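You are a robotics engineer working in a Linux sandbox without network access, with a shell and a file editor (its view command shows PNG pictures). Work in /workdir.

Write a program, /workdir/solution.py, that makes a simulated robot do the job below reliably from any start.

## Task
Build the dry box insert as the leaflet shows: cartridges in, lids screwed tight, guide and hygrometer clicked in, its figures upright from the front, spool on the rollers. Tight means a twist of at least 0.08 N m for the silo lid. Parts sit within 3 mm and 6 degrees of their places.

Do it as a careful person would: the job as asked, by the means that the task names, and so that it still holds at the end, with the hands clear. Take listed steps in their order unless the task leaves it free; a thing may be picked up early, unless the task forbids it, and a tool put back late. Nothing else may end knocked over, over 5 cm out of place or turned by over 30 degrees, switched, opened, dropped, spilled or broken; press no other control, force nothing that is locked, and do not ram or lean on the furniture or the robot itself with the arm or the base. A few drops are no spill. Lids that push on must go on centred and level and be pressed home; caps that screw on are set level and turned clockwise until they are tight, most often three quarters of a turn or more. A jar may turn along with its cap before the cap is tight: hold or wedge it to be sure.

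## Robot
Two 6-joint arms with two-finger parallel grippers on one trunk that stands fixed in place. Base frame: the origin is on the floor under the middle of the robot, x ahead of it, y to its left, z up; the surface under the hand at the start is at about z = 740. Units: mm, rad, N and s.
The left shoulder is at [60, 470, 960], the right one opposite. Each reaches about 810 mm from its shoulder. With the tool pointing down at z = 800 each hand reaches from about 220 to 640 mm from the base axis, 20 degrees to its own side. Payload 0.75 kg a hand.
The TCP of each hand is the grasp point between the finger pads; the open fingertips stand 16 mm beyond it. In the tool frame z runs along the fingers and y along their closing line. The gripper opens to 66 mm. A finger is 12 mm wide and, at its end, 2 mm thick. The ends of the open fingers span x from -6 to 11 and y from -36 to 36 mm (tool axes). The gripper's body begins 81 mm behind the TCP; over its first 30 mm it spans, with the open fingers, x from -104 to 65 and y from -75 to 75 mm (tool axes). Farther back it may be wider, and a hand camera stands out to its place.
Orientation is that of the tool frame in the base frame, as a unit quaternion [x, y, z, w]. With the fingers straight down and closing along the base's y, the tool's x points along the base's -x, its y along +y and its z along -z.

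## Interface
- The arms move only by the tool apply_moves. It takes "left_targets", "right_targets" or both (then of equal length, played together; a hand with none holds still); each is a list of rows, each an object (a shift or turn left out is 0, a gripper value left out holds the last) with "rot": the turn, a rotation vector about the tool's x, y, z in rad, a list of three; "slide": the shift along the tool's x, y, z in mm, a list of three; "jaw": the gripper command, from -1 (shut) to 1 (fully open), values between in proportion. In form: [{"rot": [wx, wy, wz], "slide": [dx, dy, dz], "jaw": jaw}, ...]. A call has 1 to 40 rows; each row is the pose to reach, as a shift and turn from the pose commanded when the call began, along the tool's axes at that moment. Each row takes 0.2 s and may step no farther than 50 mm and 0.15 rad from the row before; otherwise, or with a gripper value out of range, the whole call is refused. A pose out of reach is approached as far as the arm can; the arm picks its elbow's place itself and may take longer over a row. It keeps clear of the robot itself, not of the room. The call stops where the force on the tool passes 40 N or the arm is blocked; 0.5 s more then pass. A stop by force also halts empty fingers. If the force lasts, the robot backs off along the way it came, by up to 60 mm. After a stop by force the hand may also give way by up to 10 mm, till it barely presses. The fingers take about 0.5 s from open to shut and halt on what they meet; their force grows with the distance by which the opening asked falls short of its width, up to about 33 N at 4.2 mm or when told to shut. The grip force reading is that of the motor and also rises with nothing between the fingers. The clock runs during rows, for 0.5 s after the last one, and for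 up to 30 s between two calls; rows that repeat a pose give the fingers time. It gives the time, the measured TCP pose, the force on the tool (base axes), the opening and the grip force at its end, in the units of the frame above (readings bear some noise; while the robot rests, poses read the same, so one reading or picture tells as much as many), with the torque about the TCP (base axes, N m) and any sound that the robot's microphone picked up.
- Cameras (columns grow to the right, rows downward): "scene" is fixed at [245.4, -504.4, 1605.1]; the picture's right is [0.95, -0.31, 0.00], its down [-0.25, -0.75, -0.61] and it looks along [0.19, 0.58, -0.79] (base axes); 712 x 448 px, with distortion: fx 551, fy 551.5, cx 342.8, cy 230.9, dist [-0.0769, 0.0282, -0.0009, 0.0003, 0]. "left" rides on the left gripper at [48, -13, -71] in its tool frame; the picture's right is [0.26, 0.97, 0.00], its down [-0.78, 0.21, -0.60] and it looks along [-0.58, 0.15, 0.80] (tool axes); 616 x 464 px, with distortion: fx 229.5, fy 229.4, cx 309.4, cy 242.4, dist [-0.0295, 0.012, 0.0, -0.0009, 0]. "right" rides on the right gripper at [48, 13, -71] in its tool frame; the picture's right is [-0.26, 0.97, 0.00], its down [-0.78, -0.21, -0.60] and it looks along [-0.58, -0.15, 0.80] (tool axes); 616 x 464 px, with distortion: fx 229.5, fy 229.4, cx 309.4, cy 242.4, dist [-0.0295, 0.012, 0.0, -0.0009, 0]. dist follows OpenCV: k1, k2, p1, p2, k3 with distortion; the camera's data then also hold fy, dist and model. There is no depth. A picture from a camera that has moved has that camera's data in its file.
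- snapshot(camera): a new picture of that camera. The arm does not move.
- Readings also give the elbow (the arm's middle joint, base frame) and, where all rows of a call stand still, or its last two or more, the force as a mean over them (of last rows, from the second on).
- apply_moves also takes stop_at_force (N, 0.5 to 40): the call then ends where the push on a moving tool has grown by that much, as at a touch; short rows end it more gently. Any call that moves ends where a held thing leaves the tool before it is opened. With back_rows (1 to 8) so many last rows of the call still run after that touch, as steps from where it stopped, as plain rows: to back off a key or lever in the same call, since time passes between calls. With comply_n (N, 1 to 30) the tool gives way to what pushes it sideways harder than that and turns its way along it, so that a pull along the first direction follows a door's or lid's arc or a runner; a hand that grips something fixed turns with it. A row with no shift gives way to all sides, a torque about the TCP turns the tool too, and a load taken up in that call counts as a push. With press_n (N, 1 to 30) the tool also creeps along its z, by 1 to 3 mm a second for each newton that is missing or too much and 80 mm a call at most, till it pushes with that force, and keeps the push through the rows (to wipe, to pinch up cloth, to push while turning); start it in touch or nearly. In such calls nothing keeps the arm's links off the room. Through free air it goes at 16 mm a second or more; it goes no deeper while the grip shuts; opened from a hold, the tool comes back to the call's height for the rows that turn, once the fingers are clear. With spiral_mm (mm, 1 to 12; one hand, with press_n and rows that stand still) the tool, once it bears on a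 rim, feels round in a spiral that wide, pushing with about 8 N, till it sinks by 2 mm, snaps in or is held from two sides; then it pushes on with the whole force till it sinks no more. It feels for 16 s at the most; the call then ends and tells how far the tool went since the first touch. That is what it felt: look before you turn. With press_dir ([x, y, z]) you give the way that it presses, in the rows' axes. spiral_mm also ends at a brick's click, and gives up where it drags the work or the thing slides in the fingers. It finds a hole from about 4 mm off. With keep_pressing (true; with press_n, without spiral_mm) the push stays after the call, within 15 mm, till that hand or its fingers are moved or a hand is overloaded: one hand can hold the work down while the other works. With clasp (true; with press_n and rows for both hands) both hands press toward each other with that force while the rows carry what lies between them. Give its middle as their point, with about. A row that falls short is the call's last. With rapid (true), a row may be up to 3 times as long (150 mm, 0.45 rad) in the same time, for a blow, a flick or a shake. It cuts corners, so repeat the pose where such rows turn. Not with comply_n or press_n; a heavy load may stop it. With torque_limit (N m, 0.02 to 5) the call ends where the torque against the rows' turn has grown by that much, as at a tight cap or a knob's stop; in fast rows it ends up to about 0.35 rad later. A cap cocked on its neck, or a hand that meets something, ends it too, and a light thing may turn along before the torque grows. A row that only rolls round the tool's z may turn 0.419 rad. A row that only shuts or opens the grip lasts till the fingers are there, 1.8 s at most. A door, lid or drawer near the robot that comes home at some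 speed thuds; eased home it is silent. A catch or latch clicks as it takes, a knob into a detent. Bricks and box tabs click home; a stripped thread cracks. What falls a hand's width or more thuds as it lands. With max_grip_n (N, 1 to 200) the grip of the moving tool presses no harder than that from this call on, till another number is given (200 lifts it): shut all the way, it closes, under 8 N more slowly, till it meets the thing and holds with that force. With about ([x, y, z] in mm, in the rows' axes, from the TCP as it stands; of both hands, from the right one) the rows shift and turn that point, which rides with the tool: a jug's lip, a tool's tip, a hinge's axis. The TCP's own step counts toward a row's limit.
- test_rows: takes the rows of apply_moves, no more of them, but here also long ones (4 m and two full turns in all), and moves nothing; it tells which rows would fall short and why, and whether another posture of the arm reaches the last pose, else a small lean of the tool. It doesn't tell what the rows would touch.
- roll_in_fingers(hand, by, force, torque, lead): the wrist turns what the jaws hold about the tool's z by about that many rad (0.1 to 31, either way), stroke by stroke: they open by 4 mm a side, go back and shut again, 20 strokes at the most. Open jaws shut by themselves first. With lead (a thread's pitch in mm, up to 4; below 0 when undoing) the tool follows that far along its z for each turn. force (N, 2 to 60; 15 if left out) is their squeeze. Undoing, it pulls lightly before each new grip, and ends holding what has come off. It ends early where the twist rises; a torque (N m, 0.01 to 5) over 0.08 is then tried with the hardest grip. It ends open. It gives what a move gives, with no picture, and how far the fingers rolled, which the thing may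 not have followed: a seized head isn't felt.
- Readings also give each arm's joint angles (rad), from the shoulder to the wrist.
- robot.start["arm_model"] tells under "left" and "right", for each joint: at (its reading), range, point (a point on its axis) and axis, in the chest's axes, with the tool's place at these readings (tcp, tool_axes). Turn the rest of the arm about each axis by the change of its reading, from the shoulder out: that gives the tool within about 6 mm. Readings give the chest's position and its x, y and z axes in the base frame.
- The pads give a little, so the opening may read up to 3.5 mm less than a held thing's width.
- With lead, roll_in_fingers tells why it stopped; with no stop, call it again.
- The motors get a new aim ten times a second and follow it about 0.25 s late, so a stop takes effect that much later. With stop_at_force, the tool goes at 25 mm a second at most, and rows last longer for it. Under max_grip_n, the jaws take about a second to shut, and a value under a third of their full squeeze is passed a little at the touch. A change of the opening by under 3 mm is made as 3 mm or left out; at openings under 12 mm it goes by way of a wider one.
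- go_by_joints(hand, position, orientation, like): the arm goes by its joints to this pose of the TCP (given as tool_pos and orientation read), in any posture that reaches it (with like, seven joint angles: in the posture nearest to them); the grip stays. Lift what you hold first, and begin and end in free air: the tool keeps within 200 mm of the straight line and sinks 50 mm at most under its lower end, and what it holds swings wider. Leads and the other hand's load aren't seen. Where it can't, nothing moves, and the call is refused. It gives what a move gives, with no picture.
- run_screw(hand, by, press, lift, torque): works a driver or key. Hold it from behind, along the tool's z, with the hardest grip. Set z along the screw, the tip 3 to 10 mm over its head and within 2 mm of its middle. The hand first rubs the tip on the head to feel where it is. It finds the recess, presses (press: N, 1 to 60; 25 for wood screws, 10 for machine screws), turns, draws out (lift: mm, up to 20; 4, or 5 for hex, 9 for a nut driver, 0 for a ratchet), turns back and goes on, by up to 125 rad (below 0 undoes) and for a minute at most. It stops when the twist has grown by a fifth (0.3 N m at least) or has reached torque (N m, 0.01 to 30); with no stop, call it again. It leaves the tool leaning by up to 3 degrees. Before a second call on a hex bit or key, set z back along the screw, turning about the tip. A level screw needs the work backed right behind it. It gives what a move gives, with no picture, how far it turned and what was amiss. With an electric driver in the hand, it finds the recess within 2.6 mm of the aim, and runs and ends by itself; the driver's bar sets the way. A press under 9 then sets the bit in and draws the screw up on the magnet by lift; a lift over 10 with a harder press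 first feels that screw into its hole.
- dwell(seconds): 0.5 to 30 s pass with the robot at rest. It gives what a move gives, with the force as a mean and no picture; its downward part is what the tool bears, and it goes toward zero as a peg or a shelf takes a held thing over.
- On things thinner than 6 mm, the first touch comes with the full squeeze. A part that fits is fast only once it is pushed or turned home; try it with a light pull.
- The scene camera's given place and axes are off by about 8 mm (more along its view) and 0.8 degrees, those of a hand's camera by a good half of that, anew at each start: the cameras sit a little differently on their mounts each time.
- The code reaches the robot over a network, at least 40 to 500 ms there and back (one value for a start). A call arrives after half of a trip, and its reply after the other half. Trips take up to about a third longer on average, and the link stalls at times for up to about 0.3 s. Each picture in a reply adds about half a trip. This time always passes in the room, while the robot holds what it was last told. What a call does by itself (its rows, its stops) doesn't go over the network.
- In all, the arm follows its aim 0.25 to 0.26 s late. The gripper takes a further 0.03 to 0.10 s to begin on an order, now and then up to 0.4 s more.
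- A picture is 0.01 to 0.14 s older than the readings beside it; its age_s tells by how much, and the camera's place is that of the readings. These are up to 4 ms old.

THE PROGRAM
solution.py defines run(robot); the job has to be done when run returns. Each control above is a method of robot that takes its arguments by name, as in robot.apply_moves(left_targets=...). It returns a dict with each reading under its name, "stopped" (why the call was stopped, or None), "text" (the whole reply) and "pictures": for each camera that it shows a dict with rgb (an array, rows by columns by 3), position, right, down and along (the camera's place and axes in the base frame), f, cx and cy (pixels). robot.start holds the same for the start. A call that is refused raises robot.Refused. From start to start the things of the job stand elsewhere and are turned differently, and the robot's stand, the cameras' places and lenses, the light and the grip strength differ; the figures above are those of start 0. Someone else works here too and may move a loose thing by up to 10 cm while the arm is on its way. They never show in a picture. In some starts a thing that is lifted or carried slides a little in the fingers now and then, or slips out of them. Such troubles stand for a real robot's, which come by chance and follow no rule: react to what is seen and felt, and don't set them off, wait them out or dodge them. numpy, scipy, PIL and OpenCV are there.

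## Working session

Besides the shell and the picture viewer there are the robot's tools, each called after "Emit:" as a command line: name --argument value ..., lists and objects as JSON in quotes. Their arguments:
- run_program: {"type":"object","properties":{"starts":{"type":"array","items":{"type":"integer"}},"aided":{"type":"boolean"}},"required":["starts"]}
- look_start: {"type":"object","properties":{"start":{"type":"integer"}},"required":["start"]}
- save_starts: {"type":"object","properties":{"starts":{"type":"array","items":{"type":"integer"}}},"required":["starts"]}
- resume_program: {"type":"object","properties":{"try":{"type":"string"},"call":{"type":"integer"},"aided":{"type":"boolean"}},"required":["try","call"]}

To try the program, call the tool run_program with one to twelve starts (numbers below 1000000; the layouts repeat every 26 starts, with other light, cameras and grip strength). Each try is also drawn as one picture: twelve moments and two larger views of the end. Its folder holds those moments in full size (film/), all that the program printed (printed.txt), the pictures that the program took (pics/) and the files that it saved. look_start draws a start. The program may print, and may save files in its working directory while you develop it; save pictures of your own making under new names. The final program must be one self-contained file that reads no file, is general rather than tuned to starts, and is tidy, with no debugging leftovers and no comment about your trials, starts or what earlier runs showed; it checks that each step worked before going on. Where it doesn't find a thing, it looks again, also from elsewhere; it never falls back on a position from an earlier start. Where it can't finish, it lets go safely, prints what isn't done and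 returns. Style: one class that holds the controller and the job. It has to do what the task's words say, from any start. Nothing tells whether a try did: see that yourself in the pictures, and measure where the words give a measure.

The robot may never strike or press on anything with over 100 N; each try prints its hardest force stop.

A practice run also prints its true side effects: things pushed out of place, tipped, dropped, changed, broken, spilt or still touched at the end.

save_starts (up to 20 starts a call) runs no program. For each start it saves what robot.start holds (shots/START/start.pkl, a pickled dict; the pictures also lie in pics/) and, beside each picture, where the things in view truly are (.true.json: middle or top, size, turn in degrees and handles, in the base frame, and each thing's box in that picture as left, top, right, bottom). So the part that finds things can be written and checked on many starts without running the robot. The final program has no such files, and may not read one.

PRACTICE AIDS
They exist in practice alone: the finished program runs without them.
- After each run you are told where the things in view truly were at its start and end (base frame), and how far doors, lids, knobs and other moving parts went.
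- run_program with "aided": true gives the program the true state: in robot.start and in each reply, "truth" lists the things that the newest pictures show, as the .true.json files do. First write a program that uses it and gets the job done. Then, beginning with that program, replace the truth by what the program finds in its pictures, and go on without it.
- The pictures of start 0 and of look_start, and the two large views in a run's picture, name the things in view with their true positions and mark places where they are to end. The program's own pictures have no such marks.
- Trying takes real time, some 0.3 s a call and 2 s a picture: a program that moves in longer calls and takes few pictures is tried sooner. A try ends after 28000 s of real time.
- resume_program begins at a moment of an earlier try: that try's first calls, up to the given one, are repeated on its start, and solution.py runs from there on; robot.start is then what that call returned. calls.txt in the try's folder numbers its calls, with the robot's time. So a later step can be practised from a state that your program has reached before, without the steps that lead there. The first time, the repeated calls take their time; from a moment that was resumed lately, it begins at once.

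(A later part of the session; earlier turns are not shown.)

```bash
cd /workdir && cat src/a_geom.py src/e_arm.py src/f_plan.py src/g_kinds.py
```

```text
"""Builds the dry box insert in the leaflet's order: rollers, cartridges, lids, hygrometer, guide, spool.

The hands' cameras find the parts by their colours and place them by fitting edge models. Each picture of
the chassis also teaches a Kalman filter how far the arms are from where they read. The chassis is slid to
where both arms reach its seats; then each part is taken, put in, made fast and checked by sight.
Lengths are in mm, angles in rad unless said otherwise, and poses are 4 x 4 matrices in the base frame.
"""
from types import SimpleNamespace

import cv2
import numpy as np
from scipy.sparse import coo_matrix
from scipy.sparse.csgraph import dijkstra
from scipy.spatial import ConvexHull
from scipy.spatial.transform import Rotation

EX, EY, EZ = np.eye(3)


# ---------------------------------------------------------------- poses

def unit(v):
    v = np.asarray(v, float)
    return v / np.maximum(np.linalg.norm(v, axis=-1, keepdims=True), 1e-12)


def rot(vector):
    return cv2.Rodrigues(np.asarray(vector, float))[0]


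def rot_vector(matrix):
    return Rotation.from_matrix(matrix).as_rotvec()


def pose(position=(0, 0, 0), axes=None):
    m = np.eye(4)
    m[:3, 3] = position
    if axes is not None:
        m[:3, :3] = axes
    return m


def flat(x, y, z, yaw=0.0):
    return pose((x, y, z), rot(EZ * yaw))


def inverse(m):
    return pose(-m[:3, :3].T @ m[:3, 3], m[:3, :3].T)


def carry(m, points):
    return np.asarray(points, float) @ m[:3, :3].T + m[:3, 3]


def nudge(step):
    """The pose of a small step: a shift (mm) and a rotation vector."""
    return pose(step[:3], rot(step[3:]))


def gap(a, b):
    """The step from pose a to pose b, in a's axes."""
    d = inverse(a) @ b
    return np.r_[d[:3, 3], rot_vector(d[:3, :3])]


def apart(a, b):
    """One figure for how far two poses are apart: about a mm for each mm or degree."""
    return np.linalg.norm(gap(a, b) * (1, 1, 1, 60, 60, 60))


def beside(a, b):
    """How far two poses are apart, seen from above."""
    return np.linalg.norm((a - b)[:2, 3])


def pivot(point, turn):
    """The pose of a turn, given as a rotation vector, about a point."""
    return pose(point, rot(turn)) @ pose(-np.asarray(point))


def wrap(angle):
    return (angle + np.pi) % (2 * np.pi) - np.pi


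def heading(v):
    return float(np.arctan2(v[1], v[0]))


def level(yaw):
    return np.array([np.cos(yaw), np.sin(yaw), 0.0])


def between(a, b):
    """The smallest rotation that turns direction a into direction b."""
    axis = np.cross(a, b)
    return rot(unit(axis) * np.arctan2(np.linalg.norm(axis), np.dot(a, b)))



# ---------------------------------------------------------------- the arms

TABLE = 740.0
HANDS = ("left", "right")
JOINTS = [0, 1, 3, 4, 5, 6]
DOWN = np.diag([-1.0, 1.0, -1.0])
# Weight and friction make a joint rest off its aim: reading minus aim after moving up (first row) or down.
# The shoulder's figures hold with the wrist 500 mm out, and grow in proportion.
LAG = np.array([[-2.6, 6.0, 1.5, -3.0, -3.8, -3.0], [4.0, 35.0, 13.0, 3.0, 2.5, 4.0]]) / 1000
STIFFNESS = np.array([270.0, 270, 250, 120, 145, 100])
REACH = 592.0
JOINT_MARGINS = np.array([0.1, 0.015, 0.1, 1.0, 0.12, 0.2])
# What the readings don't tell of an arm: offsets of its joints, a shift of its base, a step at its tool.
ARM_DOUBT = np.array([0.02, 0.012, 0.012, 0.06, 0.02, 0.04, 1.5, 1.5, 3, 0.8, 0.8, 0.8, 0.004, 0.004, 0.004])


def pointing(yaw, pitch=0.0, lean=0.0):
    """Tool axes with the fingers down and the camera looking toward yaw; then the fingers are
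    tipped that way by pitch, and to the left of it by lean."""
    return rot(EZ * yaw) @ rot(-EY * pitch) @ rot(EX * lean) @ DOWN


def make_arm(model, chest):
    left, _, right = np.linalg.svd(np.array(model["tool_axes"], float).T)
    return SimpleNamespace(at=np.array(model["at"])[JOINTS], limits=np.array(model["range"])[JOINTS].T,
                           points=carry(chest, np.array(model["point"])[JOINTS]),
                           axes=unit(np.array(model["axis"])[JOINTS]) @ chest[:3, :3].T,
                           tool=chest @ pose(model["tcp"], left @ right))


def forward(arm, joints):
    """The tool's pose at these joint angles, and how it moves (shift, turn) with each of them."""
    turn, shift, points, axes = np.eye(3), np.zeros(3), [], []
    for point, axis, angle in zip(arm.points, arm.axes, joints - arm.at):
        points.append(turn @ point + shift)
        axes.append(turn @ axis)
        turn = turn @ rot(axis * angle)
        shift = points[-1] - turn @ point
    tool = pose(shift, turn) @ arm.tool
    return tool, np.hstack([np.cross(axes, tool[:3, 3] - points), axes]).T


def angle_about(axis, a, b):
    return np.arctan2(np.linalg.det([axis, a, b]), a @ b - (a @ axis) * (b @ axis))


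def wrist_reach(arm, tool):
    """From the shoulder to the wrist, with the tool at this pose."""
    return tool[..., :3, 3] - np.linalg.norm(arm.tool[:3, 3] - arm.points[4]) * tool[..., :3, 2] - arm.points[1]


def backward(arm, tool):
    """Joint angles that bring the tool to a pose, or as near as the arm's length allows,
    with the elbow up and the wrist bent down, or up if the fingers are near level."""
    upper, fore = arm.points[2] - arm.points[1], arm.points[4] - arm.points[2]
    a, b = np.linalg.norm(upper), np.linalg.norm(fore)
    reach = wrist_reach(arm, tool)
    bend = np.arccos(np.clip((reach @ reach - a * a - b * b) / (2 * a * b), -1, 0.98))
    turns = [angle_about(arm.axes[0], upper + fore, reach), 0, bend - angle_about(arm.axes[2], upper, fore)]
    swung = rot(arm.axes[0] * turns[0])
    turns[1] = angle_about(arm.axes[1], upper + rot(arm.axes[2] * turns[2]) @ fore, swung.T @ reach)
    rest = (swung @ rot(arm.axes[1] * turns[1]) @ rot(arm.axes[2] * turns[2])).T @ tool[:3, :3] @ arm.tool[:3, :3].T
    twist_axis, pitch_axis, roll_axis = arm.axes[3:]
    pitch = np.arccos(np.clip(unit(fore) @ rest @ arm.tool[:3, 2], -1, 1))
    tip = (pitch if tool[2, 2] < -0.3 else -pitch) - angle_about(pitch_axis, fore, arm.tool[:3, 2])
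    tipped = rot(pitch_axis * tip)
    twist = angle_about(twist_axis, tipped @ roll_axis, rest @ roll_axis)
    roll = angle_about(roll_axis, pitch_axis, (rot(twist_axis * twist) @ tipped).T @ rest @ pitch_axis)
    return wrap(arm.at + (*turns, twist, tip, roll))


def lag_scale(arm, tool):
    out = np.linalg.norm((wrist_reach(arm, tool) + 50 * tool[:3, 2])[:2])
    return np.array([1, out / 500, 1, 1, 1, 1])


def true_tool(arm, joints, errors):
    return pose(errors[6:9]) @ forward(arm, joints + errors[:6])[0] @ nudge(errors[9:])


def joints_for(arm, tool, errors):
    plain = pose(-errors[6:9]) @ tool @ inverse(nudge(errors[9:]))
    return backward(arm, plain @ inverse(forward(arm, backward(arm, plain))[0]) @ plain) - errors[:6]


# ---------------------------------------------------------------- where the chassis can stand

def plate_gaps(u, v):
    """How far points, given in the chassis' axes, lie outside its plate."""
    gaps = []
    for middle_u, middle_v, half_u, half_v in ((-18.5, 0, 141.5, 42), (0, -48, 28, 48)):
        du, dv = np.abs(u - middle_u) - half_u, np.abs(v - middle_v) - half_v
        gaps.append(np.hypot(np.maximum(du, 0), np.maximum(dv, 0)) + np.minimum(np.maximum(du, dv), 0))
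    return np.minimum(*gaps)


def chassis_gaps(stands, discs):
    """For rows of x, y and yaw: how far the chassis' plate keeps from discs (x, y, radius) and
    from the ends of the room that it has on the table."""
    x, y, yaw = stands.T
    cos, sin = np.cos(yaw), np.sin(yaw)
    corners = np.array([x + u * cos - v * sin
                        for u, v in ((-158, -40), (-158, 40), (121, -40), (121, 40), (-26, -94), (26, -94))])
    gaps = [corners.min(0) - 195, 720 - corners.max(0)]
    for cx, cy, radius in discs:
        gaps.append(plate_gaps((cx - x) * cos + (cy - y) * sin, (cy - y) * cos - (cx - x) * sin) - radius)
    return np.min(gaps, 0)


def stand_poses(stands):
    places = np.tile(np.eye(4), (len(stands), 1, 1))
    places[:, :3, :3] = Rotation.from_rotvec(stands[:, 2:] * EZ).as_matrix()
    places[:, :3, 3] = np.c_[stands[:, :2], np.full(len(stands), TABLE)]
    return places


def spare_reach(arm, tools):
    """How much of the arm's length is left at these tool poses; low down, the shoulder's range makes it less.
    The wrist has to keep off the robot's stand, and the fingers must not point back at the shoulder."""
    reach = wrist_reach(arm, tools)
    wrist = reach + arm.points[1]
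    outward = (unit(reach[..., :2]) * tools[..., :2, 2]).sum(-1)
    return np.min([np.minimum(REACH, 630 + 0.7 * reach[..., 2]) - np.linalg.norm(reach, axis=-1),
                   np.maximum(wrist[..., 0] - 290, wrist[..., 2] - 910), 200 * (outward + 0.12)], 0)


def cheapest_way(start, toll, price):
    """The way of the chassis over a grid of x, y and yaw to the stand with the least price plus
    cost of getting there. toll and price are functions of rows of stands."""
    steps = np.array([15.0, 15.0, np.radians(10)])
    lows, highs = np.minimum((230, -300), start[:2]), np.maximum((640, 260), start[:2])
    before, after = (np.ceil(np.abs(end - start[:2]) / steps[:2]).astype(int) for end in (lows, highs))
    size = (*(before + after + 1), 36)
    cells = np.indices(size).reshape(3, -1).T
    stands = start + (cells - (*before, 0)) * steps
    tolls, links = toll(stands), []
    for move in np.indices((3, 3, 3)).reshape(3, -1).T[14:] - 1:
        other = cells + move
        inside = np.flatnonzero(((other >= 0) & (other < size))[:, :2].all(1))
        other = np.ravel_multi_index(other[inside].T, size, mode="wrap")
        links.append((np.linalg.norm(move * (15, 15, 20)) * (tolls[inside] + tolls[other]) / 2, inside, other))
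    lengths, inside, other = (np.concatenate(part) for part in zip(*links))
    costs, came_from = dijkstra(coo_matrix((lengths, (inside, other)), (len(cells),) * 2), directed=False,
                                indices=np.ravel_multi_index((*before, 0), size), return_predecessors=True)
    way = [int(np.argmin(costs + 200 * (costs > 0) + price(stands)))]
    while came_from[way[-1]] >= 0:
        way.append(came_from[way[-1]])
    way = stands[way[::-1]]
    way[:, 2] = np.unwrap(way[:, 2])
    way[1:-1] = (way[:-2] + 2 * way[1:-1] + way[2:]) / 4
    return way


# ---------------------------------------------------------------- what goes where
# For each kind of part, in the leaflet's order: the hand that fits it, its seats in the chassis, the heights
# above a seat at which it first meets the chassis and at which it rests until it is made fast, its width in
# the grip, how far the fingers open for it, its radius on the table, its weight (N), how it stands on the
# table, how much higher in its holder, how many turns of it are worth trying in a picture, and how far its
# height and tilt may differ.

AXLE = np.array([[0.0, 1, 0], [0, 0, 1], [1, 0, 0]])
KINDS = {
    "roller": SimpleNamespace(hand="left", seats=[pose((x, 0, 22), AXLE) for x in (POCKET_X, -POCKET_X)],
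                              mouth=16, unfast=0, width=21, wide=34, radius=38, weight=0.3,
                              stance=pose((0, 0, 15), AXLE), perch=4.5, turns=12, play=(2.0, 0.05)),
    "cartridge": SimpleNamespace(hand="right", seats=[pose((x, 0, 5)) for x in (-SILO_X, SILO_X)],
                                 mouth=40, unfast=3, width=28.7, wide=52, radius=15, weight=0.3,
                                 stance=pose(), perch=0, turns=1, play=(1.5, 0.006)),
    "lid": SimpleNamespace(hand="right", seats=[pose((x, 0, 36)) for x in (-SILO_X, SILO_X)],
                           mouth=22, unfast=4.5, width=46.5, wide=66, radius=24, weight=0.2,
                           stance=pose(), perch=0, turns=1, play=(1.5, 0.006)),
    "hygrometer": SimpleNamespace(hand="right", seats=[pose((0, RING_Y, 5))],
                                  mouth=8, unfast=1, width=40, wide=62, radius=21, weight=0.2,
                                  stance=pose(), perch=0, turns=6, play=(1.5, 0.006)),
    "guide": SimpleNamespace(hand="left", seats=[pose((SOCKET_X, 0, 5))],
                             mouth=12, unfast=3, width=19.5, wide=40, radius=12, weight=0.2,
                             stance=pose(), perch=4, turns=9, play=(1.5, 0.01)),
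    "spool": SimpleNamespace(hand="left", seats=[pose((0, 0, 92), AXLE)],
                             mouth=8, unfast=0, width=42, wide=66, radius=72, weight=2.8,
                             stance=pose((0, 0, 70), AXLE), perch=5, turns=12, play=(2.0, 0.01)),
}
TIGHT, STROKE, HUB = 0.08, 5.2, 46.0
ALL_ROUND = np.radians(np.arange(0, 360, 15))
GRIP_HEIGHTS = {"cartridge": 46.0, "lid": 18.0, "hygrometer": 18.0, "guide": 58.0}
# The ways in which the tall parts lie on the table once they have toppled.
TOPPLED = {"cartridge": [pose((0, -27, 14.7), AXLE)],
           "guide": [pose((0, -41, 7), AXLE), pose((0, -41, 9.75), AXLE) @ flat(0, 0, 0, np.pi / 2)]}


def standing(kind, place):
    """The pose of a part that stands on the table or in its holder, with the x, y and yaw of this place."""
    yaw = heading(place[:3, 2]) - np.pi / 2 if kind in ("roller", "spool") else heading(place[:3, 0])
    return flat(*place[:2, 3], TABLE + KINDS[kind].perch, yaw) @ KINDS[kind].stance


def leaning(place):
    """The sine of the angle by which a part's axis is off the vertical or the level, whichever is nearer."""
    return min(abs(place[2, 2]), np.hypot(*place[:2, 2]))


def toppled(kind, place):
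    return kind in TOPPLED and abs(place[2, 2]) < 0.8


def twins(kind, place):
    """The places that look the same as this one: a cartridge is alike at both ends."""
    return [place, place @ pose((0, 0, 54), rot(np.pi * EX))] if kind == "cartridge" else [place]


def doubt_at(place, shift, height, tilt, turn):
    """The covariance of a step of a part, in its own axes, from deviations in the base's axes."""
    axes = np.kron(np.eye(2), place[:3, :3])
    return axes.T @ np.diag([shift, shift, height, tilt, tilt, turn]) ** 2 @ axes


def align(kind, place, goal):
    """Of the poses in which a part is as good as at its goal, the one that is turned the least from place."""
    axis = goal[:3, 2]
    if kind == "hygrometer":
        return goal
    if kind == "guide":
        return goal if place[:3, 0] @ goal[:3, 0] > 0 else goal @ flat(0, 0, 0, np.pi)
    if kind in ("roller", "spool") and place[:3, 2] @ axis < 0:
        axis = -axis
    return pose(goal[:3, 3], between(place[:3, 2], axis) @ place[:3, :3])


def grasps_from_above(point, yaws, pitches=(0, 10, 20, 30, 40), leans=(0,), pad=PAD):
    return [(pose(point, pointing(yaw, pitch, lean)) @ pose(-pad), 12 * pitch + 3 * (pitch > 0) + 10 * abs(lean))
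            for yaw in yaws for pitch in np.radians(pitches) for lean in np.radians(leans)]


def grasps(kind, place):
    """Tool poses that grip a part at this place, each with a cost."""
    centre, both_ways = place[:3, 3], np.array([0, np.pi])
    if kind == "spool":
        return [(pose(centre + HUB * EZ - 4 * level(yaw), pointing(yaw + skew, np.pi / 2) @ rot(EZ * roll))
                 @ pose((-PAD[0], 0, 0)), 60 * abs(skew)) for yaw in heading(place[:3, 2]) + both_ways
                for skew in np.radians([0, -8, 8, -16, 16]) for roll in (-np.pi / 2, np.pi / 2)]
    if kind == "roller":
        return [(tool, cost + 0.2 * abs(shift)) for shift in (0, -11, 11) for tool, cost in grasps_from_above(
            carry(place, shift * EZ), heading(place[:3, 2]) + both_ways, (0, 15), (0, -10, 10, -20, 20), ROLLER_PAD)]
    if toppled(kind, place):
        # Gripped aslant from its top end, it comes upright as the hand tips the other way.
        return [grasp for one in twins(kind, place) for grasp in grasps_from_above(
            carry(one, EZ * GRIP_HEIGHTS[kind]) + 4 * EZ * (kind == "guide"), [heading(one[:3, 2])],
            np.degrees(np.arcsin(one[2, 2])) - (20, 30, 40))]
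    point = carry(place, EZ * GRIP_HEIGHTS[kind])
    if kind == "guide":
        return grasps_from_above(point, heading(place[:3, 0]) + both_ways, (0, -10, 10, 20, 30))
    return grasps_from_above(point, ALL_ROUND, (0, 10, 20, 30, 40, 45, 50), pad=LID_PAD if kind == "lid" else PAD)


def squared(kind, held):
    """How a part lies in the tool's axes once the fingers have shut on it and set it straight between them."""
    held = min(twins(kind, held), key=lambda one: one[2, 2])
    (x, y, z), axis = held[:3, 3], held[:3, 2]
    return pose((x, np.sign(y) * HUB * (kind == "spool"), z), between(axis, unit(axis * (1, 0, 1))) @ held[:3, :3])


def grip_width(kind, held):
    """How wide a part is between the fingers; a toppled guide may be held by its flat faces."""
    return 11.9 if kind == "guide" and abs(held[1, 0]) > 0.7 else KINDS[kind].width


def slipped(arm):
    return arm.load is not None and arm.opening < grip_width(arm.load.kind, arm.held) - 8


def landings(kind, held, goal):
    """Tool poses that bring a part, held like this, to its goal."""
    places = [tool @ held for tool, _ in grasps(kind, goal)]
    aligned = [align(kind, place, goal) for place in places]
    misfits = [apart(a, b) for a, b in zip(places, aligned)]
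    return [place @ inverse(held) for place, misfit in zip(aligned, misfits) if misfit < min(misfits) + 4]
```

```bash
cd /workdir && cat src/m_control.py src/n_handle.py src/o_stand.py
```

```text
# ---------------------------------------------------------------- the controller and the job

class Builder:
    def __init__(self, robot):
        self.robot, start = robot, robot.start
        # Where the chassis was last stood, the present step's part, and whether that has taken hold of the chassis.
        self.stood, self.part, self.joined = None, None, False
        chest = pose(start["chest position"], np.array(start["chest axes"]).T)
        self.arms = {hand: make_arm(start["arm_model"][hand], chest) for hand in HANDS}
        self.note(start)
        for number, (hand, arm) in enumerate(self.arms.items()):
            arm.aim, arm.lag, arm.way, arm.strain = arm.joints.copy(), LAG.copy(), np.zeros(6), np.zeros(6)
            arm.lost, arm.load, arm.held, arm.weight, arm.jaw = True, None, None, 0.0, 1.0
            arm.slot = slice(15 * number, 15 * number + 15)
            arm.mount = inverse(forward(arm, arm.joints)[0]) @ make_view(start["pictures"][hand])["given"]
            arm.looked = arm.joints.copy()
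        # One Kalman filter holds the errors of both arms and the chassis' x, y and yaw.
        self.state = np.zeros(33)
        self.spread = np.diag(np.r_[ARM_DOUBT, ARM_DOUBT, 1, 1, 1] ** 2)
        self.forms = {kind: make() for kind, make in SHAPES.items()}
        self.body = SimpleNamespace(kind="chassis", place=np.eye(4), state="seated", seat=np.eye(4))
        self.things, self.holders = [self.body], []
        self.steps, self.setbacks = [(kind, seat) for kind, spec in KINDS.items() for seat in spec.seats], 0

    # ------------------------------------------------------------ moving

    def note(self, reply):
        self.reply = reply
        self.joined = self.joined or "snap" in (reply.get("heard") or "")
        for hand, arm in self.arms.items():
            joints = np.array(reply[hand + "_joint angles"])[JOINTS]
            tool, rates = forward(arm, joints)
            miss = reply[hand + "_tool_pos"] - tool[:3, 3]
            arm.joints = joints + rates[:3].T @ np.linalg.solve(rates[:3] @ rates[:3].T + 1e4 * np.eye(3), miss)
            arm.opening = reply[hand + "_opening"]

    def tool(self, hand):
        arm = self.arms[hand]
        return true_tool(arm, arm.joints, self.state[arm.slot])

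    def joints(self, hand, tool):
        arm = self.arms[hand]
        return joints_for(arm, tool, self.state[arm.slot])

    def send(self, hand, aims, **options):
        """Gives the joints these aims, one a row. Tells why the robot stopped, if it did."""
        arm = self.arms[hand]
        poses = [forward(arm, arm.aim)[0]]
        for aim in aims:
            step = gap(poses[-1], forward(arm, aim)[0])
            count = int(max(np.linalg.norm(step[:3]) / 48, np.linalg.norm(step[3:]) / 0.14)) + 1
            poses += [poses[-1] @ nudge(step * k / count) for k in range(1, count + 1)]
        for first in range(0, len(poses) - 1, 40):
            steps = [gap(poses[first], one) for one in poses[first + 1:first + 41]]
            rows = [{"slide": step[:3].tolist(), "rot": step[3:].tolist(), "jaw": arm.jaw} for step in steps]
            self.note(self.robot.apply_moves(**{hand + "_targets": rows}, **options))
            if self.reply["stopped"]:
                break
        arm.aim = aims[-1]
        if self.reply["stopped"] or "press_n" in options or "out of reach" in self.reply["text"]:
            self.lose_aim(hand)
        if arm.jaw == -1 and slipped(arm):
            raise RuntimeError(f"the {arm.load.kind} has slipped out of the fingers")
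        return self.reply["stopped"]

    def lose_aim(self, hand):
        """The robot has shifted the commanded pose by itself: the next free move will tell where to."""
        arm = self.arms[hand]
        arm.aim, arm.strain, arm.lost = arm.joints.copy(), np.zeros(6), True

    @staticmethod
    def lag(arm, tool):
        return (arm.lag.mean(0) + arm.way * (arm.lag[0] - arm.lag[1]) / 2) * lag_scale(arm, tool)

    def follow(self, hand, tools, push=0.0, free=True, **options):
        """Leads the tool through these poses, aiming ahead of each joint by its friction and its load.
        A downward push (N) is built up on the way."""
        arm = self.arms[hand]
        path = [self.joints(hand, tool) for tool in tools]
        before, at, aim, aims = arm.joints, arm.joints, arm.aim - arm.strain, []
        strain = forward(arm, path[-1])[1][2] * (arm.weight - push) / 1000 / STIFFNESS
        for tool, joints, share in zip(tools, path, np.linspace(0, 1, len(path) + 1)[1:]):
            going = np.abs(joints - at) > 0.0007
            arm.way = np.where(going, np.sign(joints - at), arm.way)
            at = np.where(going, joints, at)
            aim = np.where(going, joints - self.lag(arm, tool), aim)
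            aims.append(aim + share * strain + (1 - share) * arm.strain)
        arm.strain = strain
        stopped = self.send(hand, aims + aims[-1:], **options)
        if free and not push and not stopped:
            surprise = (arm.joints - arm.aim + strain - self.lag(arm, tools[-1])) * (np.abs(at - before) > 0.004)
            if arm.lost:
                arm.aim = arm.aim + surprise
            else:
                arm.lag += np.clip(surprise, -0.01, 0.01) * np.where(arm.way == np.array([[1], [-1]]), 0.15, 0.05)
        return stopped

    def route(self, hand, target, corners=(), speed=1.0):
        """Tool poses along straight lines through the corners to a pose, easing in and out. The tool
        turns about the vertical in the sense that its roll joint allows."""
        arm = self.arms[hand]
        start = self.tool(hand)
        change = self.joints(hand, target) - arm.joints
        spin = sum(forward(arm, arm.joints + share * change)[1][5] @ change for share in (0.1, 0.3, 0.5, 0.7, 0.9)) / 5
        turn = target[:3, :3] @ start[:3, :3].T
        yaw = spin + wrap(np.arctan2(turn[1, 0] - turn[0, 1], turn[0, 0] + turn[1, 1]) - spin)
        tilt = rot_vector(rot(-EZ * yaw) @ turn)
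        points = np.array([start[:3, 3], *corners, target[:3, 3]])
        marks = np.r_[0, np.cumsum(np.linalg.norm(np.diff(points, axis=0), axis=1) + 1e-6)]
        span = max(marks[-1] / 40, np.hypot(yaw, np.linalg.norm(tilt)) / 0.13) / speed
        shares = np.sin(np.linspace(0, np.pi / 2, int(span + 1.5 * np.sqrt(span)) + 2)[1:]) ** 2
        return [pose([np.interp(share * marks[-1], marks, points[:, k]) for k in range(3)],
                     rot(EZ * yaw * share) @ rot(tilt * share) @ start[:3, :3]) for share in shares]

    def move(self, hand, target, corners=(), speed=1.0, **options):
        return self.follow(hand, self.route(hand, target, corners, speed), **options)

    def swing(self, hand, target):
        """Goes to a pose by the joints, as is needed where the wrist has to bend the other way."""
        arm = self.arms[hand]
        arm.way = np.zeros(6)
        goal = self.joints(hand, target) - self.lag(arm, target)
        legs = np.linspace(arm.joints, goal, int(2 * np.abs(goal - arm.joints).max()) + 2)[1:-1]
        for joints in [*legs[np.abs(legs[:, 4]) > 0.25], goal]:
            tool = forward(arm, joints)[0]
            self.note(self.robot.go_by_joints(
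                hand=hand, position=tool[:3, 3].tolist(), like=np.insert(joints, 2, 0).tolist(),
                orientation=Rotation.from_matrix(tool[:3, :3]).as_quat().tolist()))
            arm.aim, arm.strain, arm.lost = joints, np.zeros(6), False

    def grip(self, hand, opening, **options):
        arm = self.arms[hand]
        arm.jaw = float(np.clip(opening / 33 - 1, -1, 1))
        self.send(hand, [arm.aim], **options)
        return arm.opening

    # ------------------------------------------------------------ seeing

    def look(self, hand):
        arm = self.arms[hand]
        view = make_view(self.robot.snapshot(camera=hand)["pictures"][hand])
        view.update(hand=hand, joints=arm.joints, cover=[(fingers_shape(arm.opening)[1], inverse(arm.mount), 1.5)])
        # The step at the tool stands for flex that changes as the arm moves.
        keep = np.ones(33)
        keep[arm.slot][9:] = np.exp(-np.linalg.norm(arm.joints - arm.looked) / 1.5)
        fresh = np.zeros(33)
        fresh[arm.slot] = ARM_DOUBT ** 2
        self.state *= keep
        self.spread = self.spread * np.outer(keep, keep) + np.diag(fresh * (1 - keep ** 2))
        arm.looked = arm.joints
        return view

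    def camera(self, view, state=None):
        arm = self.arms[view["hand"]]
        return true_tool(arm, view["joints"], (self.state if state is None else state)[arm.slot]) @ arm.mount

    def chassis(self, state=None):
        x, y, yaw = (self.state if state is None else state)[30:]
        return flat(x, y, TABLE, yaw)

    def put_chassis(self, place, shift, turn):
        self.state[30:] = *place[:2, 3], heading(place[:3, 0])
        self.spread[30:] = self.spread[:, 30:] = 0
        self.spread[30:, 30:] = np.diag([shift, shift, turn]) ** 2
        self.place_seated()

    def place_seated(self):
        for thing in self.having("seated"):
            thing.place = self.chassis() @ thing.seat

    def having(self, state, kind=None):
        return [one for one in self.things if one.state == state and kind in (None, one.kind)]

    def forget(self, thing):
        self.things = [one for one in self.things if one is not thing]

    def find_mount(self, hand):
        """Finds where the camera sits on the hand from the open fingers in its picture."""
        arm = self.arms[hand]
        view = dict(self.look(hand), cover=[])
        form, given = fingers_shape(arm.opening)[0], inverse(arm.mount)
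        fits = []
        for shift in [(0, 0, 0), *(5 * np.eye(3)), *(-5 * np.eye(3))]:
            start = slide_shape(view, form, given @ pose(shift), 30)[0]
            fits.append(fit_shape(view, form, start, [4, 4, 4, 0.008, 0.008, 0.008],
                                  reaches=(16, 12, 8, 6, 4, 3, 2, 2), prior=given))
        best = max(fits, key=lambda fit: fit["count"])
        if best["share"] > 0.7:
            arm.mount = inverse(best["place"])
        return best["share"] > 0.7

    def cover(self, view, but=None):
        """The things that may hide something in a picture."""
        arm, back = self.arms[view["hand"]], inverse(self.camera(view))
        places = [(one, inverse(arm.mount) @ arm.held if one is arm.load else back @ one.place)
                  for one in self.things if one is not but and (one.state != "held" or one is arm.load)]
        return [(self.forms[one.kind], place, 1.0) for one, place in places]

    def see_chassis(self, view, start=None):
        """Fits the chassis near where it is believed to be and learns from it. Tells whether it was there."""
        def shown(state):
            return inverse(self.camera(view, state)) @ self.chassis(state)

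        form, prior, cover = self.forms["chassis"], shown(self.state), self.cover(view, self.body)
        steps = np.diag(np.sqrt(np.diag(self.spread))) / 100
        rates = np.array([gap(prior, shown(self.state + step)) / step.sum() for step in steps]).T
        doubt = rates @ self.spread @ rates.T + np.diag([0.15, 0.15, 0.2, 0.0015, 0.0015, 0.0007]) ** 2
        fit = fit_shape(view, form, prior if start is None else start, doubt, cover, (4, 3, 2, 2), prior)
        if fit["share"] < 0.7:
            start = slide_shape(view, form, prior, 30, cover)[0]
            other = fit_shape(view, form, start, doubt, cover, (12, 8, 8, 6, 4, 3, 2, 2), prior)
            fit = max(fit, other, key=lambda one: one["count"])
        step = gap(prior, fit["place"])
        if fit["share"] < 0.42 or fit["count"] < 30 or step @ np.linalg.solve(doubt, step) > 80:
            return False
        gain = self.spread @ rates.T @ np.linalg.inv(doubt)
        self.state = self.state + gain @ step
        self.state = self.state + gain @ gap(shown(self.state), fit["place"])
        left = np.linalg.inv(np.linalg.inv(doubt) + fit["info"] / 2)
        self.spread = self.spread - gain @ (doubt - left) @ gain.T
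        self.place_seated()
        return True

    # ------------------------------------------------------------ keeping clear

    def room(self, points, skip=()):
        """How far the nearest of these points is from the table, the robot's stand and the things."""
        gaps = [points[:, 2].min() - TABLE + 6, np.maximum(points[:, 0] - 190, points[:, 2] - 845).min()]
        return min(gaps + [distance_to(self.forms[one.kind], carry(inverse(one.place), points)).min()
                           for one in self.things if one.state != "held" and all(one is not other for other in skip)])

    def hand_and_load(self, hand):
        """Points on the outside of the gripper and of what it holds, in the tool's axes."""
        arm = self.arms[hand]
        points = hand_points(max(arm.opening, 33 * (arm.jaw + 1)))
        if arm.load:
            return np.vstack([points, carry(arm.held, self.forms[arm.load.kind]["edges"][::4, :3])])
        return points

    def effort(self, hand, tool, reach_limit=REACH):
        """A cost for the arm's posture at a pose; infinite where it can't take it."""
        arm = self.arms[hand]
        reach = np.linalg.norm(wrist_reach(arm, tool))
        if reach > reach_limit:
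            return np.inf
        joints = self.joints(hand, tool)
        if (np.minimum(joints - arm.limits[0], arm.limits[1] - joints) < JOINT_MARGINS).any() or abs(joints[4]) < 0.25:
            return np.inf
        return (max(reach - 560, 0) ** 2 / 200 + 0.5 * joints[5] ** 2 + 30 * max(0.55 - abs(joints[4]), 0)
                + joints[3] ** 2 + (joints[3] - arm.joints[3]) ** 2)

    def viewpoint(self, hand, point, distance, turn=0, pitch=20):
        """An easy tool pose from which the hand's camera sees a point from that far. It looks about
        turn degrees to the left of the way from its shoulder, with the fingers tipped by about pitch."""
        arm, options = self.arms[hand], []
        outward = heading(point - arm.points[1])
        for left in range(-120, 121, 15):
            for tipped in range(0, 41, 10):
                for ahead in (0.2, 0.35, 0.5):
                    axes = pointing(outward + np.radians(left), np.radians(tipped))
                    tool = pose(point - axes @ (arm.mount[:3, 3] + distance * unit((-ahead, 0, 1))), axes)
                    cost = 0.1 * abs(left - turn) + 0.2 * abs(tipped - pitch) + 20 * ahead
                    options.append((cost + self.effort(hand, tool), tool))
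        for cost, tool in sorted(options, key=lambda one: one[0]):
            if cost < np.inf and tool[0, 3] > 230 and self.room(carry(tool, hand_points(66))) > 20:
                return tool
        return None

    def travel(self, hand, target):
        """Takes the hand and its load to a pose, rising as far as the things on the way ask."""
        arm = self.arms[hand]
        if arm.lost:
            self.swing(hand, self.tool(hand))
        if arm.joints[4] * self.joints(hand, target)[4] < 0:
            self.move(hand, pose((*self.tool(hand)[:2, 3], max(self.tool(hand)[2, 3], 980)), self.tool(hand)[:3, :3]))
            self.swing(hand, pose((*target[:2, 3], max(target[2, 3], 1000)), target[:3, :3]))
        start, points = self.tool(hand), self.hand_and_load(hand)
        enough = min(14, *(self.room(carry(end, points)) - 2 for end in (start, target)))
        for rise in (None, 0, 15, 30, 50, 75, 100, 140):
            top = max(start[2, 3], target[2, 3]) + (rise or 0)
            corners = [] if rise is None else [(*end[:2, 3], top) for end in (start, target)]
            if self.room(np.vstack([carry(tool, points) for tool in self.route(hand, target, corners, 0.5)])) > enough:
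                break
        # A load goes slowly: should it slip out, it doesn't roll far.
        return self.move(hand, target, corners, 0.35 if arm.load else 1.0)

    def park(self, hand):
        side = 1 if hand == "left" else -1
        place = pose((300, 520 * side, 980), pointing(0.3 * side))
        if np.linalg.norm(self.tool(hand)[:3, 3] - place[:3, 3]) > 50:
            self.travel(hand, place)

    def use(self, hand):
        """Gets the other hand out of the way."""
        self.park(HANDS[hand == "left"])

    # ------------------------------------------------------------ standing the chassis within reach

    def discs(self, skip=None):
        """What stands on the table beside the chassis, each as x, y and radius."""
        loose = [one for one in self.having("loose") if one is not skip]
        return self.holders + [(*one.place[:2, 3], KINDS[one.kind].radius) for one in loose]

    def seat_tools(self, kind, seat):
        """Tool poses in the chassis' axes from which a step can be done, each with a cost."""
        for spool in self.having("loose", "spool") if kind == "spool" else ():
            options = self.open_grasps("left", spool)
            if options:
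                return [(tool, cost - options[0][0]) for cost, grasp in options
                        for tool in landings(kind, inverse(grasp) @ spool.place, seat)]
        return grasps(kind, seat)[:None if KINDS[kind].hand == "left" else 1]

    def spare(self, kind, seat, places):
        """How much reach is left for a step, with the chassis at each of these places."""
        arm = self.arms[KINDS[kind].hand]
        return np.max([spare_reach(arm, places @ tool) - 3 * cost for tool, cost in self.seat_tools(kind, seat)], 0)

    def plan_way(self):
        """The way to a stand at which the next step can be done, and as many after it as may be."""
        discs = self.discs()

        def toll(stands):
            places = stand_poses(stands)
            spare = np.max([spare_reach(arm, places @ pose((x, 0, 30), DOWN))
                            for arm in self.arms.values() for x in (-SILO_X, SILO_X)], 0)
            return 1 + np.maximum(25 - chassis_gaps(stands, discs), 0) ** 2 / 30 + np.maximum(-spare, 0) / 20

        def price(stands):
            places = stand_poses(stands)
            spare = np.array([self.spare(kind, seat, places) for kind, seat in self.steps])
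            doable = np.cumprod(spare > 2, 0)
            return (1e5 * (1 - doable[0]) + 1500 * (1 - doable[-1]) + 300 * (1 - doable).sum(0)
                    + (doable * np.maximum(22 - spare, 0) ** 2).sum(0) / 3
                    + 5 * np.maximum(22 - chassis_gaps(stands, discs), 0) ** 2)

        return cheapest_way(self.state[30:], toll, price)

    def choose_handle(self, way):
        """The hand and the grip (on a bare silo, the socket or a roller's pocket) that get farthest along a way."""
        seated = self.having("seated")
        taken = [(one.kind, one.seat[0, 3]) for one in seated]
        grips = [(*grasp, 37) for x in (-SILO_X, SILO_X) if ("lid", x) not in taken
                 for grasp in grasps_from_above((x, 0, 36), ALL_ROUND)]
        if ("guide", SOCKET_X) not in taken:
            grips += [(tool, cost + 3, 27) for tool, cost in grasps_from_above((SOCKET_X, 0, 15), (0, np.pi))]
        grips += [(tool, cost + 6, 32) for x in (-POCKET_X, POCKET_X) for y in (-36, 36)
                  for tool, cost in grasps_from_above((x, y, 22), (np.pi / 2, -np.pi / 2))]
        places, options = stand_poses(way), []
        for hand, arm in self.arms.items():
            for grip, cost, width in grips:
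                count = np.argmin(np.r_[spare_reach(arm, places @ grip) > 0, False])
                options.append((cost + 0.02 * grip[:2, 3] @ -grip[:2, 0], count, hand, grip, width))
        best, choice = -np.inf, None
        for cost, count, hand, grip, width in sorted(options, key=lambda one: one[0] - 10 * one[1]):
            if count < 2 or 10 * count - cost < best:
                break
            points, tools, efforts = hand_points(width + 20), places @ grip, []
            if self.room(carry(tools[0], points), [self.body]) < 2:
                continue
            for before, tool in zip([tools[0], *tools], tools[:count]):
                effort = self.effort(hand, tool)
                if (effort == np.inf or np.abs(self.joints(hand, tool) - self.joints(hand, before)).max() > 1
                        or self.room(carry(tool, points), seated) < 6):
                    break
                efforts.append(effort)
            if len(efforts) > 1 and 10 * len(efforts) - cost - max(efforts) > best:
                best, choice = 10 * len(efforts) - cost - max(efforts), (hand, grip, width, places[:len(efforts)])
        return choice

    def drag(self, hand, grip, width, places):
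        """Slides the chassis over the table through these places."""
        self.use(hand)
        self.travel(hand, self.chassis() @ grip @ pose((0, 0, -90)))
        self.grip(hand, width + 20)
        for back in (35, 0):
            believed = self.chassis()
            if not self.check_chassis(hand) or np.linalg.norm(((self.chassis() - believed) @ grip)[:3, 3]) > 20:
                return
            self.move(hand, self.chassis() @ grip @ pose((0, 0, -back)), speed=0.6)
        if abs(self.grip(hand, 0) - width) < 5:
            hold = inverse(self.chassis()) @ self.tool(hand)
            halves = [a @ nudge(gap(a, b) * share) for a, b in zip(places, places[1:]) for share in (0.5, 1)]
            self.follow(hand, [pose(EZ) @ place @ grip for place in halves], free=False)
            self.put_chassis(self.tool(hand) @ inverse(hold), 4, 0.04)
        self.grip(hand, width + 20)
        self.move(hand, self.tool(hand) @ pose((0, 0, -90)))
        self.check_chassis(hand)

    def stand_chassis(self):
        for _ in range(6):
            way = self.plan_way()
            choice = self.choose_handle(way) if len(way) > 1 else None
            if choice is None:
                break
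            self.drag(*choice)
        self.stood = self.chassis()
```

```bash
cd /workdir && cat src/p_pick.py src/r_job.py
```

```text
    # ------------------------------------------------------------ taking and setting down

    def choose_landing(self, hand, thing, held, goals):
        """The cost and the pose of the easiest tool pose that brings a held thing to one of these goals."""
        spec = KINDS[thing.kind]
        options, points = [(np.inf, None)], hand_points(spec.width + 10)
        for tool in [tool for goal in goals for tool in landings(thing.kind, held, goal)]:
            cost = self.effort(hand, tool) + 0.03 * (self.chassis() - tool)[:3, 3] @ tool[:3, 0]
            if cost < min(one[0] for one in options):
                room = self.room(carry(tool, points) + spec.unfast * EZ, [thing])
                options.append((cost + 0.3 * max(6 - room, 0) ** 2 if room > -2 else np.inf, tool))
        return min(options, key=lambda one: one[0])

    def open_grasps(self, hand, thing):
        """The grasps on a thing that the hand can get to, each with a cost, the cheapest first."""
        options, points = [], hand_points(KINDS[thing.kind].wide)
        for tool, cost in grasps(thing.kind, thing.place):
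            cost += self.effort(hand, tool)
            if cost < np.inf and self.effort(hand, tool @ pose((0, 0, -60)), REACH + 15) < np.inf:
                swept = np.vstack([carry(tool, points - back * EZ) for back in (0, 15, 40)])
                room = self.room(swept, [thing])
                if room > 0:
                    options.append((cost + 0.15 * max(12 - room, 0) ** 2, tool))
        return sorted(options, key=lambda one: one[0])

    def choose_grasp(self, hand, thing, goal=None):
        """The cost and the pose of the easiest grasp on a thing; with a goal, of one in which it can be taken there."""
        best = np.inf, None
        if goal is not None and toppled(thing.kind, thing.place):
            return best
        for cost, tool in self.open_grasps(hand, thing):
            if cost - 5 >= best[0] or goal is not None and thing.kind == "lid" and tool[2, 2] > -0.999:
                continue
            if goal is not None:
                cost += self.choose_landing(hand, thing, inverse(tool) @ thing.place, [goal])[0]
            if cost < best[0]:
                best = cost, tool
        return best

    def over(self, hand, kind, held, goal):
        """The tool pose nearest to the present one at which a part, held like this, is at its goal."""
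        return align(kind, self.tool(hand) @ held, goal) @ inverse(held)

    def pick(self, hand, thing, grasp):
        """Looks again on the way to a grasp, grips and lifts. Tells whether the thing came along."""
        spec, held = KINDS[thing.kind], inverse(grasp) @ thing.place
        points = hand_points(spec.wide)
        enough = min(self.room(carry(grasp, points), [thing]) - 1.5, 4)
        self.use(hand)
        self.travel(hand, grasp @ pose((0, 0, -85)))
        self.grip(hand, spec.wide)
        for back in (40, 0):
            view = self.look(hand)
            if not self.see(view, thing):
                return self.lose(hand, thing)
            self.see_neighbours(view, thing)
            planned, grasp = grasp, self.over(hand, thing.kind, held, thing.place)
            if apart(planned, grasp) > 20 or self.room(carry(grasp, points), [thing]) < enough:
                return False
            self.move(hand, grasp @ pose((0, 0, -back)), speed=0.6)
        self.see(self.look(hand), thing, 2.0, 0.03)
        if not self.grab(hand, thing):
            return self.lose(hand, thing)
        lifted = pose(30 * EZ) @ self.tool(hand)
        self.move(hand, lifted, speed=0.6, free=spec.weight < 1)
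        if self.tool(hand)[2, 3] < lifted[2, 3] - 15:
            self.heave(hand)
        return True

    def grab(self, hand, thing):
        """Shuts the fingers on a thing, or backs off if they don't meet it. Tells whether they hold it."""
        arm, spec = self.arms[hand], KINDS[thing.kind]
        if abs(self.grip(hand, 0) - grip_width(thing.kind, inverse(self.tool(hand)) @ thing.place)) > 5:
            self.grip(hand, spec.wide)
            self.move(hand, self.tool(hand) @ pose((0, 0, -85)))
            return False
        arm.load, arm.weight, thing.state = thing, spec.weight, "held"
        arm.held = squared(thing.kind, inverse(self.tool(hand)) @ thing.place)
        return True

    def heave(self, hand):
        """For a load farther out than the shoulder can raise it: the wrist tips it out of its holder,
        and the arm swings it aside and draws it in over the table."""
        arm, start = self.arms[hand], self.tool(hand)
        shoulder, reach = arm.points[1], wrist_reach(arm, start)
        inward = -unit(reach * (1, 1, 0))
        tipped = pivot(shoulder + reach, 0.16 * unit(np.cross(start[:3, 2], EZ))) @ start
        drawn_in = carry(pose(80 * inward) @ start, self.hand_and_load(hand))
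        aside = max((pivot(shoulder, EZ * angle) for angle in (-0.19, 0.19)),
                    key=lambda turn: min(self.room(carry(turn, drawn_in)), 5) - 0.01 * (turn @ start)[0, 3])
        for target in (tipped, aside @ tipped):
            self.move(hand, target, speed=0.4, free=False)
        for way in range(20, 160, 20):
            self.move(hand, aside @ pose(way * inward) @ tipped, speed=0.2, free=False)
            self.note(self.robot.dwell(seconds=2))
            if way > 50 and self.tool(hand)[2, 3] > tipped[2, 3] - 12:
                return
        raise RuntimeError(f"the {arm.load.kind} doesn't rise")

    def lose(self, hand, thing):
        """A thing isn't where it was believed to be: looks for it, first round there."""
        self.forget(thing)
        self.search(hand, {thing.kind: self.wanted(thing.kind)}, [thing.place[:3, 3]])
        return False

    def take(self, kind, seat):
        """Gets a part of this kind into its hand, held so that it can go to its seat.
        One that lies on the chassis goes first; one that can't be gripped so is first stood where it can."""
        hand = KINDS[kind].hand
        for _ in range(8):
            self.search(hand, {kind: 1})
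            strays = [one for one in self.having("loose", kind) if self.on_chassis(one.place)]
            for taker, goal in ((hand, self.chassis() @ seat), (hand, None), (HANDS[hand == "left"], None)):
                options = [(*self.choose_grasp(taker, one, goal), one) for one in strays or self.having("loose", kind)]
                _, grasp, thing = min(options, key=lambda one: one[0], default=(np.inf, None, None))
                if grasp is not None:
                    break
            else:
                # One that has come to lie against the chassis is free once that is slid away.
                if not strays and any(self.on_chassis(one.place, 45) for one in self.having("loose", kind)):
                    self.stand_chassis()
                self.things = [one for one in self.things if one.kind != kind or one.state != "loose"]
                raise RuntimeError(f"no {kind} is to be had")
            if self.pick(taker, thing, grasp):
                if goal is not None:
                    return
                self.set_down(taker)
        raise RuntimeError(f"the {kind} doesn't come into the fingers")

    def let_go(self, hand):
        arm = self.arms[hand]
        thing = arm.load
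        thing.place, thing.state = self.tool(hand) @ arm.held, "loose"
        arm.load, arm.weight = None, 0.0
        opening, away = (66, -self.tool(hand)[:3, 2]) if thing.kind == "spool" else (KINDS[thing.kind].width + 14, EZ)
        self.grip(hand, opening)
        self.move(hand, pose(70 * away) @ self.tool(hand), speed=0.7)
        return thing

    def free_spots(self, hand, thing):
        """Spots on the table, the best first, that this hand reaches and where a thing can be taken from above."""
        spots = np.mgrid[260:640:15.0, -600:600:15.0, TABLE:TABLE + 1].reshape(3, -1).T
        gaps = np.min([np.hypot(*(spots[:, :2] - (x, y)).T) - radius for x, y, radius in self.discs(thing)]
                      + [plate_gaps(*carry(inverse(self.chassis()), spots)[:, :2].T)], 0) - KINDS[thing.kind].radius
        cost = np.linalg.norm(spots - thing.place[:3, 3], axis=1) + 10 * np.maximum(55 - gaps, 0)
        for one, reach in ((KINDS[thing.kind].hand, 565), (hand, 690)):
            cost += 30 * np.maximum(np.hypot(*(spots - self.arms[one].points[1])[:, :2].T) - reach, 0)
        return spots[np.argsort(cost)[:60]]

    def set_down(self, hand):
        arm = self.arms[hand]
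        kind = arm.load.kind
        yaws = ALL_ROUND if KINDS[kind].turns > 1 else (0,)
        for spot in self.free_spots(hand, arm.load):
            goals = [flat(*spot, yaw) @ KINDS[kind].stance for yaw in yaws]
            tool = self.choose_landing(hand, arm.load, arm.held, goals)[1]
            if tool is not None:
                goal = flat(*spot, 0) @ pose((0, 0, KINDS[kind].stance[2, 3]), (tool @ arm.held)[:3, :3])
                self.travel(hand, pose(25 * EZ) @ tool)
                self.see_load(self.look(hand))
                self.move(hand, self.over(hand, kind, arm.held, pose(-EZ) @ goal), speed=0.5, push=5.0)
                thing = self.let_go(hand)
                thing.place = pose(-KINDS[kind].perch * EZ) @ standing(kind, thing.place)
                return
        raise RuntimeError(f"there is no room to set the {kind} down")

    # ------------------------------------------------------------ the job

    def get_ready(self):
        """Learns the errors of both arms and their cameras from the chassis, and finds the parts."""
        for hand, side in zip(HANDS, (1, -1)):
            self.use(hand)
            self.park(hand)
            self.grip(hand, 66)
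            for turn in (0, 30, -30):
                if self.find_mount(hand):
                    break
                self.look_at(hand, (400, 480 * side), 330, turn, 0)
            self.seek_chassis(hand)
            for view in ((310, 0, 0), (300, -45, 20), (300, 45, 20), (320, 0, 40)):
                self.find_chassis(self.look_at(hand, self.state[30:32], *view))
            self.search(hand, {kind: self.wanted(kind) for kind, spec in KINDS.items() if spec.hand == hand},
                        [(x, y * side) for x, y in LOOKOUTS[:2]])
        self.holders = [(*one.place[:2, 3], 48) for one in self.having("loose") if KINDS[one.kind].perch]
        self.stand_chassis()

    def recover(self, keep=False):
        """Gets the hands clear and empty after a setback; with keep, the step's part stays in the fingers."""
        for hand, arm in self.arms.items():
            thing = arm.load
            if slipped(arm):
                thing.place, thing.state, arm.load, arm.weight = self.tool(hand) @ arm.held, "loose", None, 0.0
                # Right over its seat it may have fallen in.
                if beside(thing.place, self.chassis() @ self.steps[0][1]) > 20:
                    self.part = None
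            elif thing and thing is self.part and self.joined:
                self.let_go(hand)
                continue
            if not arm.load:
                self.grip(hand, max(arm.opening + 14, 40))
            self.move(hand, pose(max(900 - self.tool(hand)[2, 3], 0) * EZ) @ self.tool(hand), speed=0.6)
            if thing and not arm.load and thing is not self.part:
                self.lose(hand, thing)
            elif arm.load and not (keep and thing is self.part):
                self.part = None
                self.set_down(hand)

    def build(self, kind, seat):
        """One step of the leaflet. A step that is begun again goes on from where its part has got to."""
        spec = KINDS[kind]
        hand, arm = spec.hand, self.arms[spec.hand]
        if self.part is None:
            if self.spare(kind, seat, self.chassis()) < 0 or apart(self.stood, self.chassis()) > 35:
                self.stand_chassis()
            self.take(kind, seat)
            self.part, self.joined = arm.load, False
        if arm.load:
            (self.lay_spool if kind == "spool" else self.insert)(hand, seat)
        if not self.sits("right" if kind == "spool" else hand, self.part, seat, spec.unfast):
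            if not self.joined:
                self.take_back(hand, seat)
            raise RuntimeError(f"the {kind} isn't in its seat")
        if kind == "lid" or kind in ("hygrometer", "guide") and not self.joined:
            if self.spare(kind, seat, self.chassis()) < -5:
                self.stand_chassis()
            self.use(hand)
            (self.screw if kind == "lid" else self.tamp)(hand, self.part)
            if not self.sits(hand, self.part, seat, 0):
                raise RuntimeError(f"the {kind} isn't home")
        self.part = None

    def work(self):
        while self.steps and self.setbacks < 6:
            try:
                if self.setbacks:
                    self.recover(keep=self.setbacks % 2 == 1)
                if self.stood is None:
                    self.get_ready()
                self.build(*self.steps[0])
                self.steps, self.setbacks = self.steps[1:], 0
            except (RuntimeError, ValueError, self.robot.Refused) as trouble:
                print(f"Setback: {trouble}.")
                self.setbacks += 1
        try:
            if self.setbacks:
                self.recover()
            for hand in HANDS:
                self.park(hand)
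        except (RuntimeError, ValueError, self.robot.Refused) as trouble:
            print(f"The hands are not clear: {trouble}.")
        print("Not done: " + ", ".join(kind for kind, _ in self.steps) + "." if self.steps else "The insert is built.")


def run(robot):
    Builder(robot).work()
```

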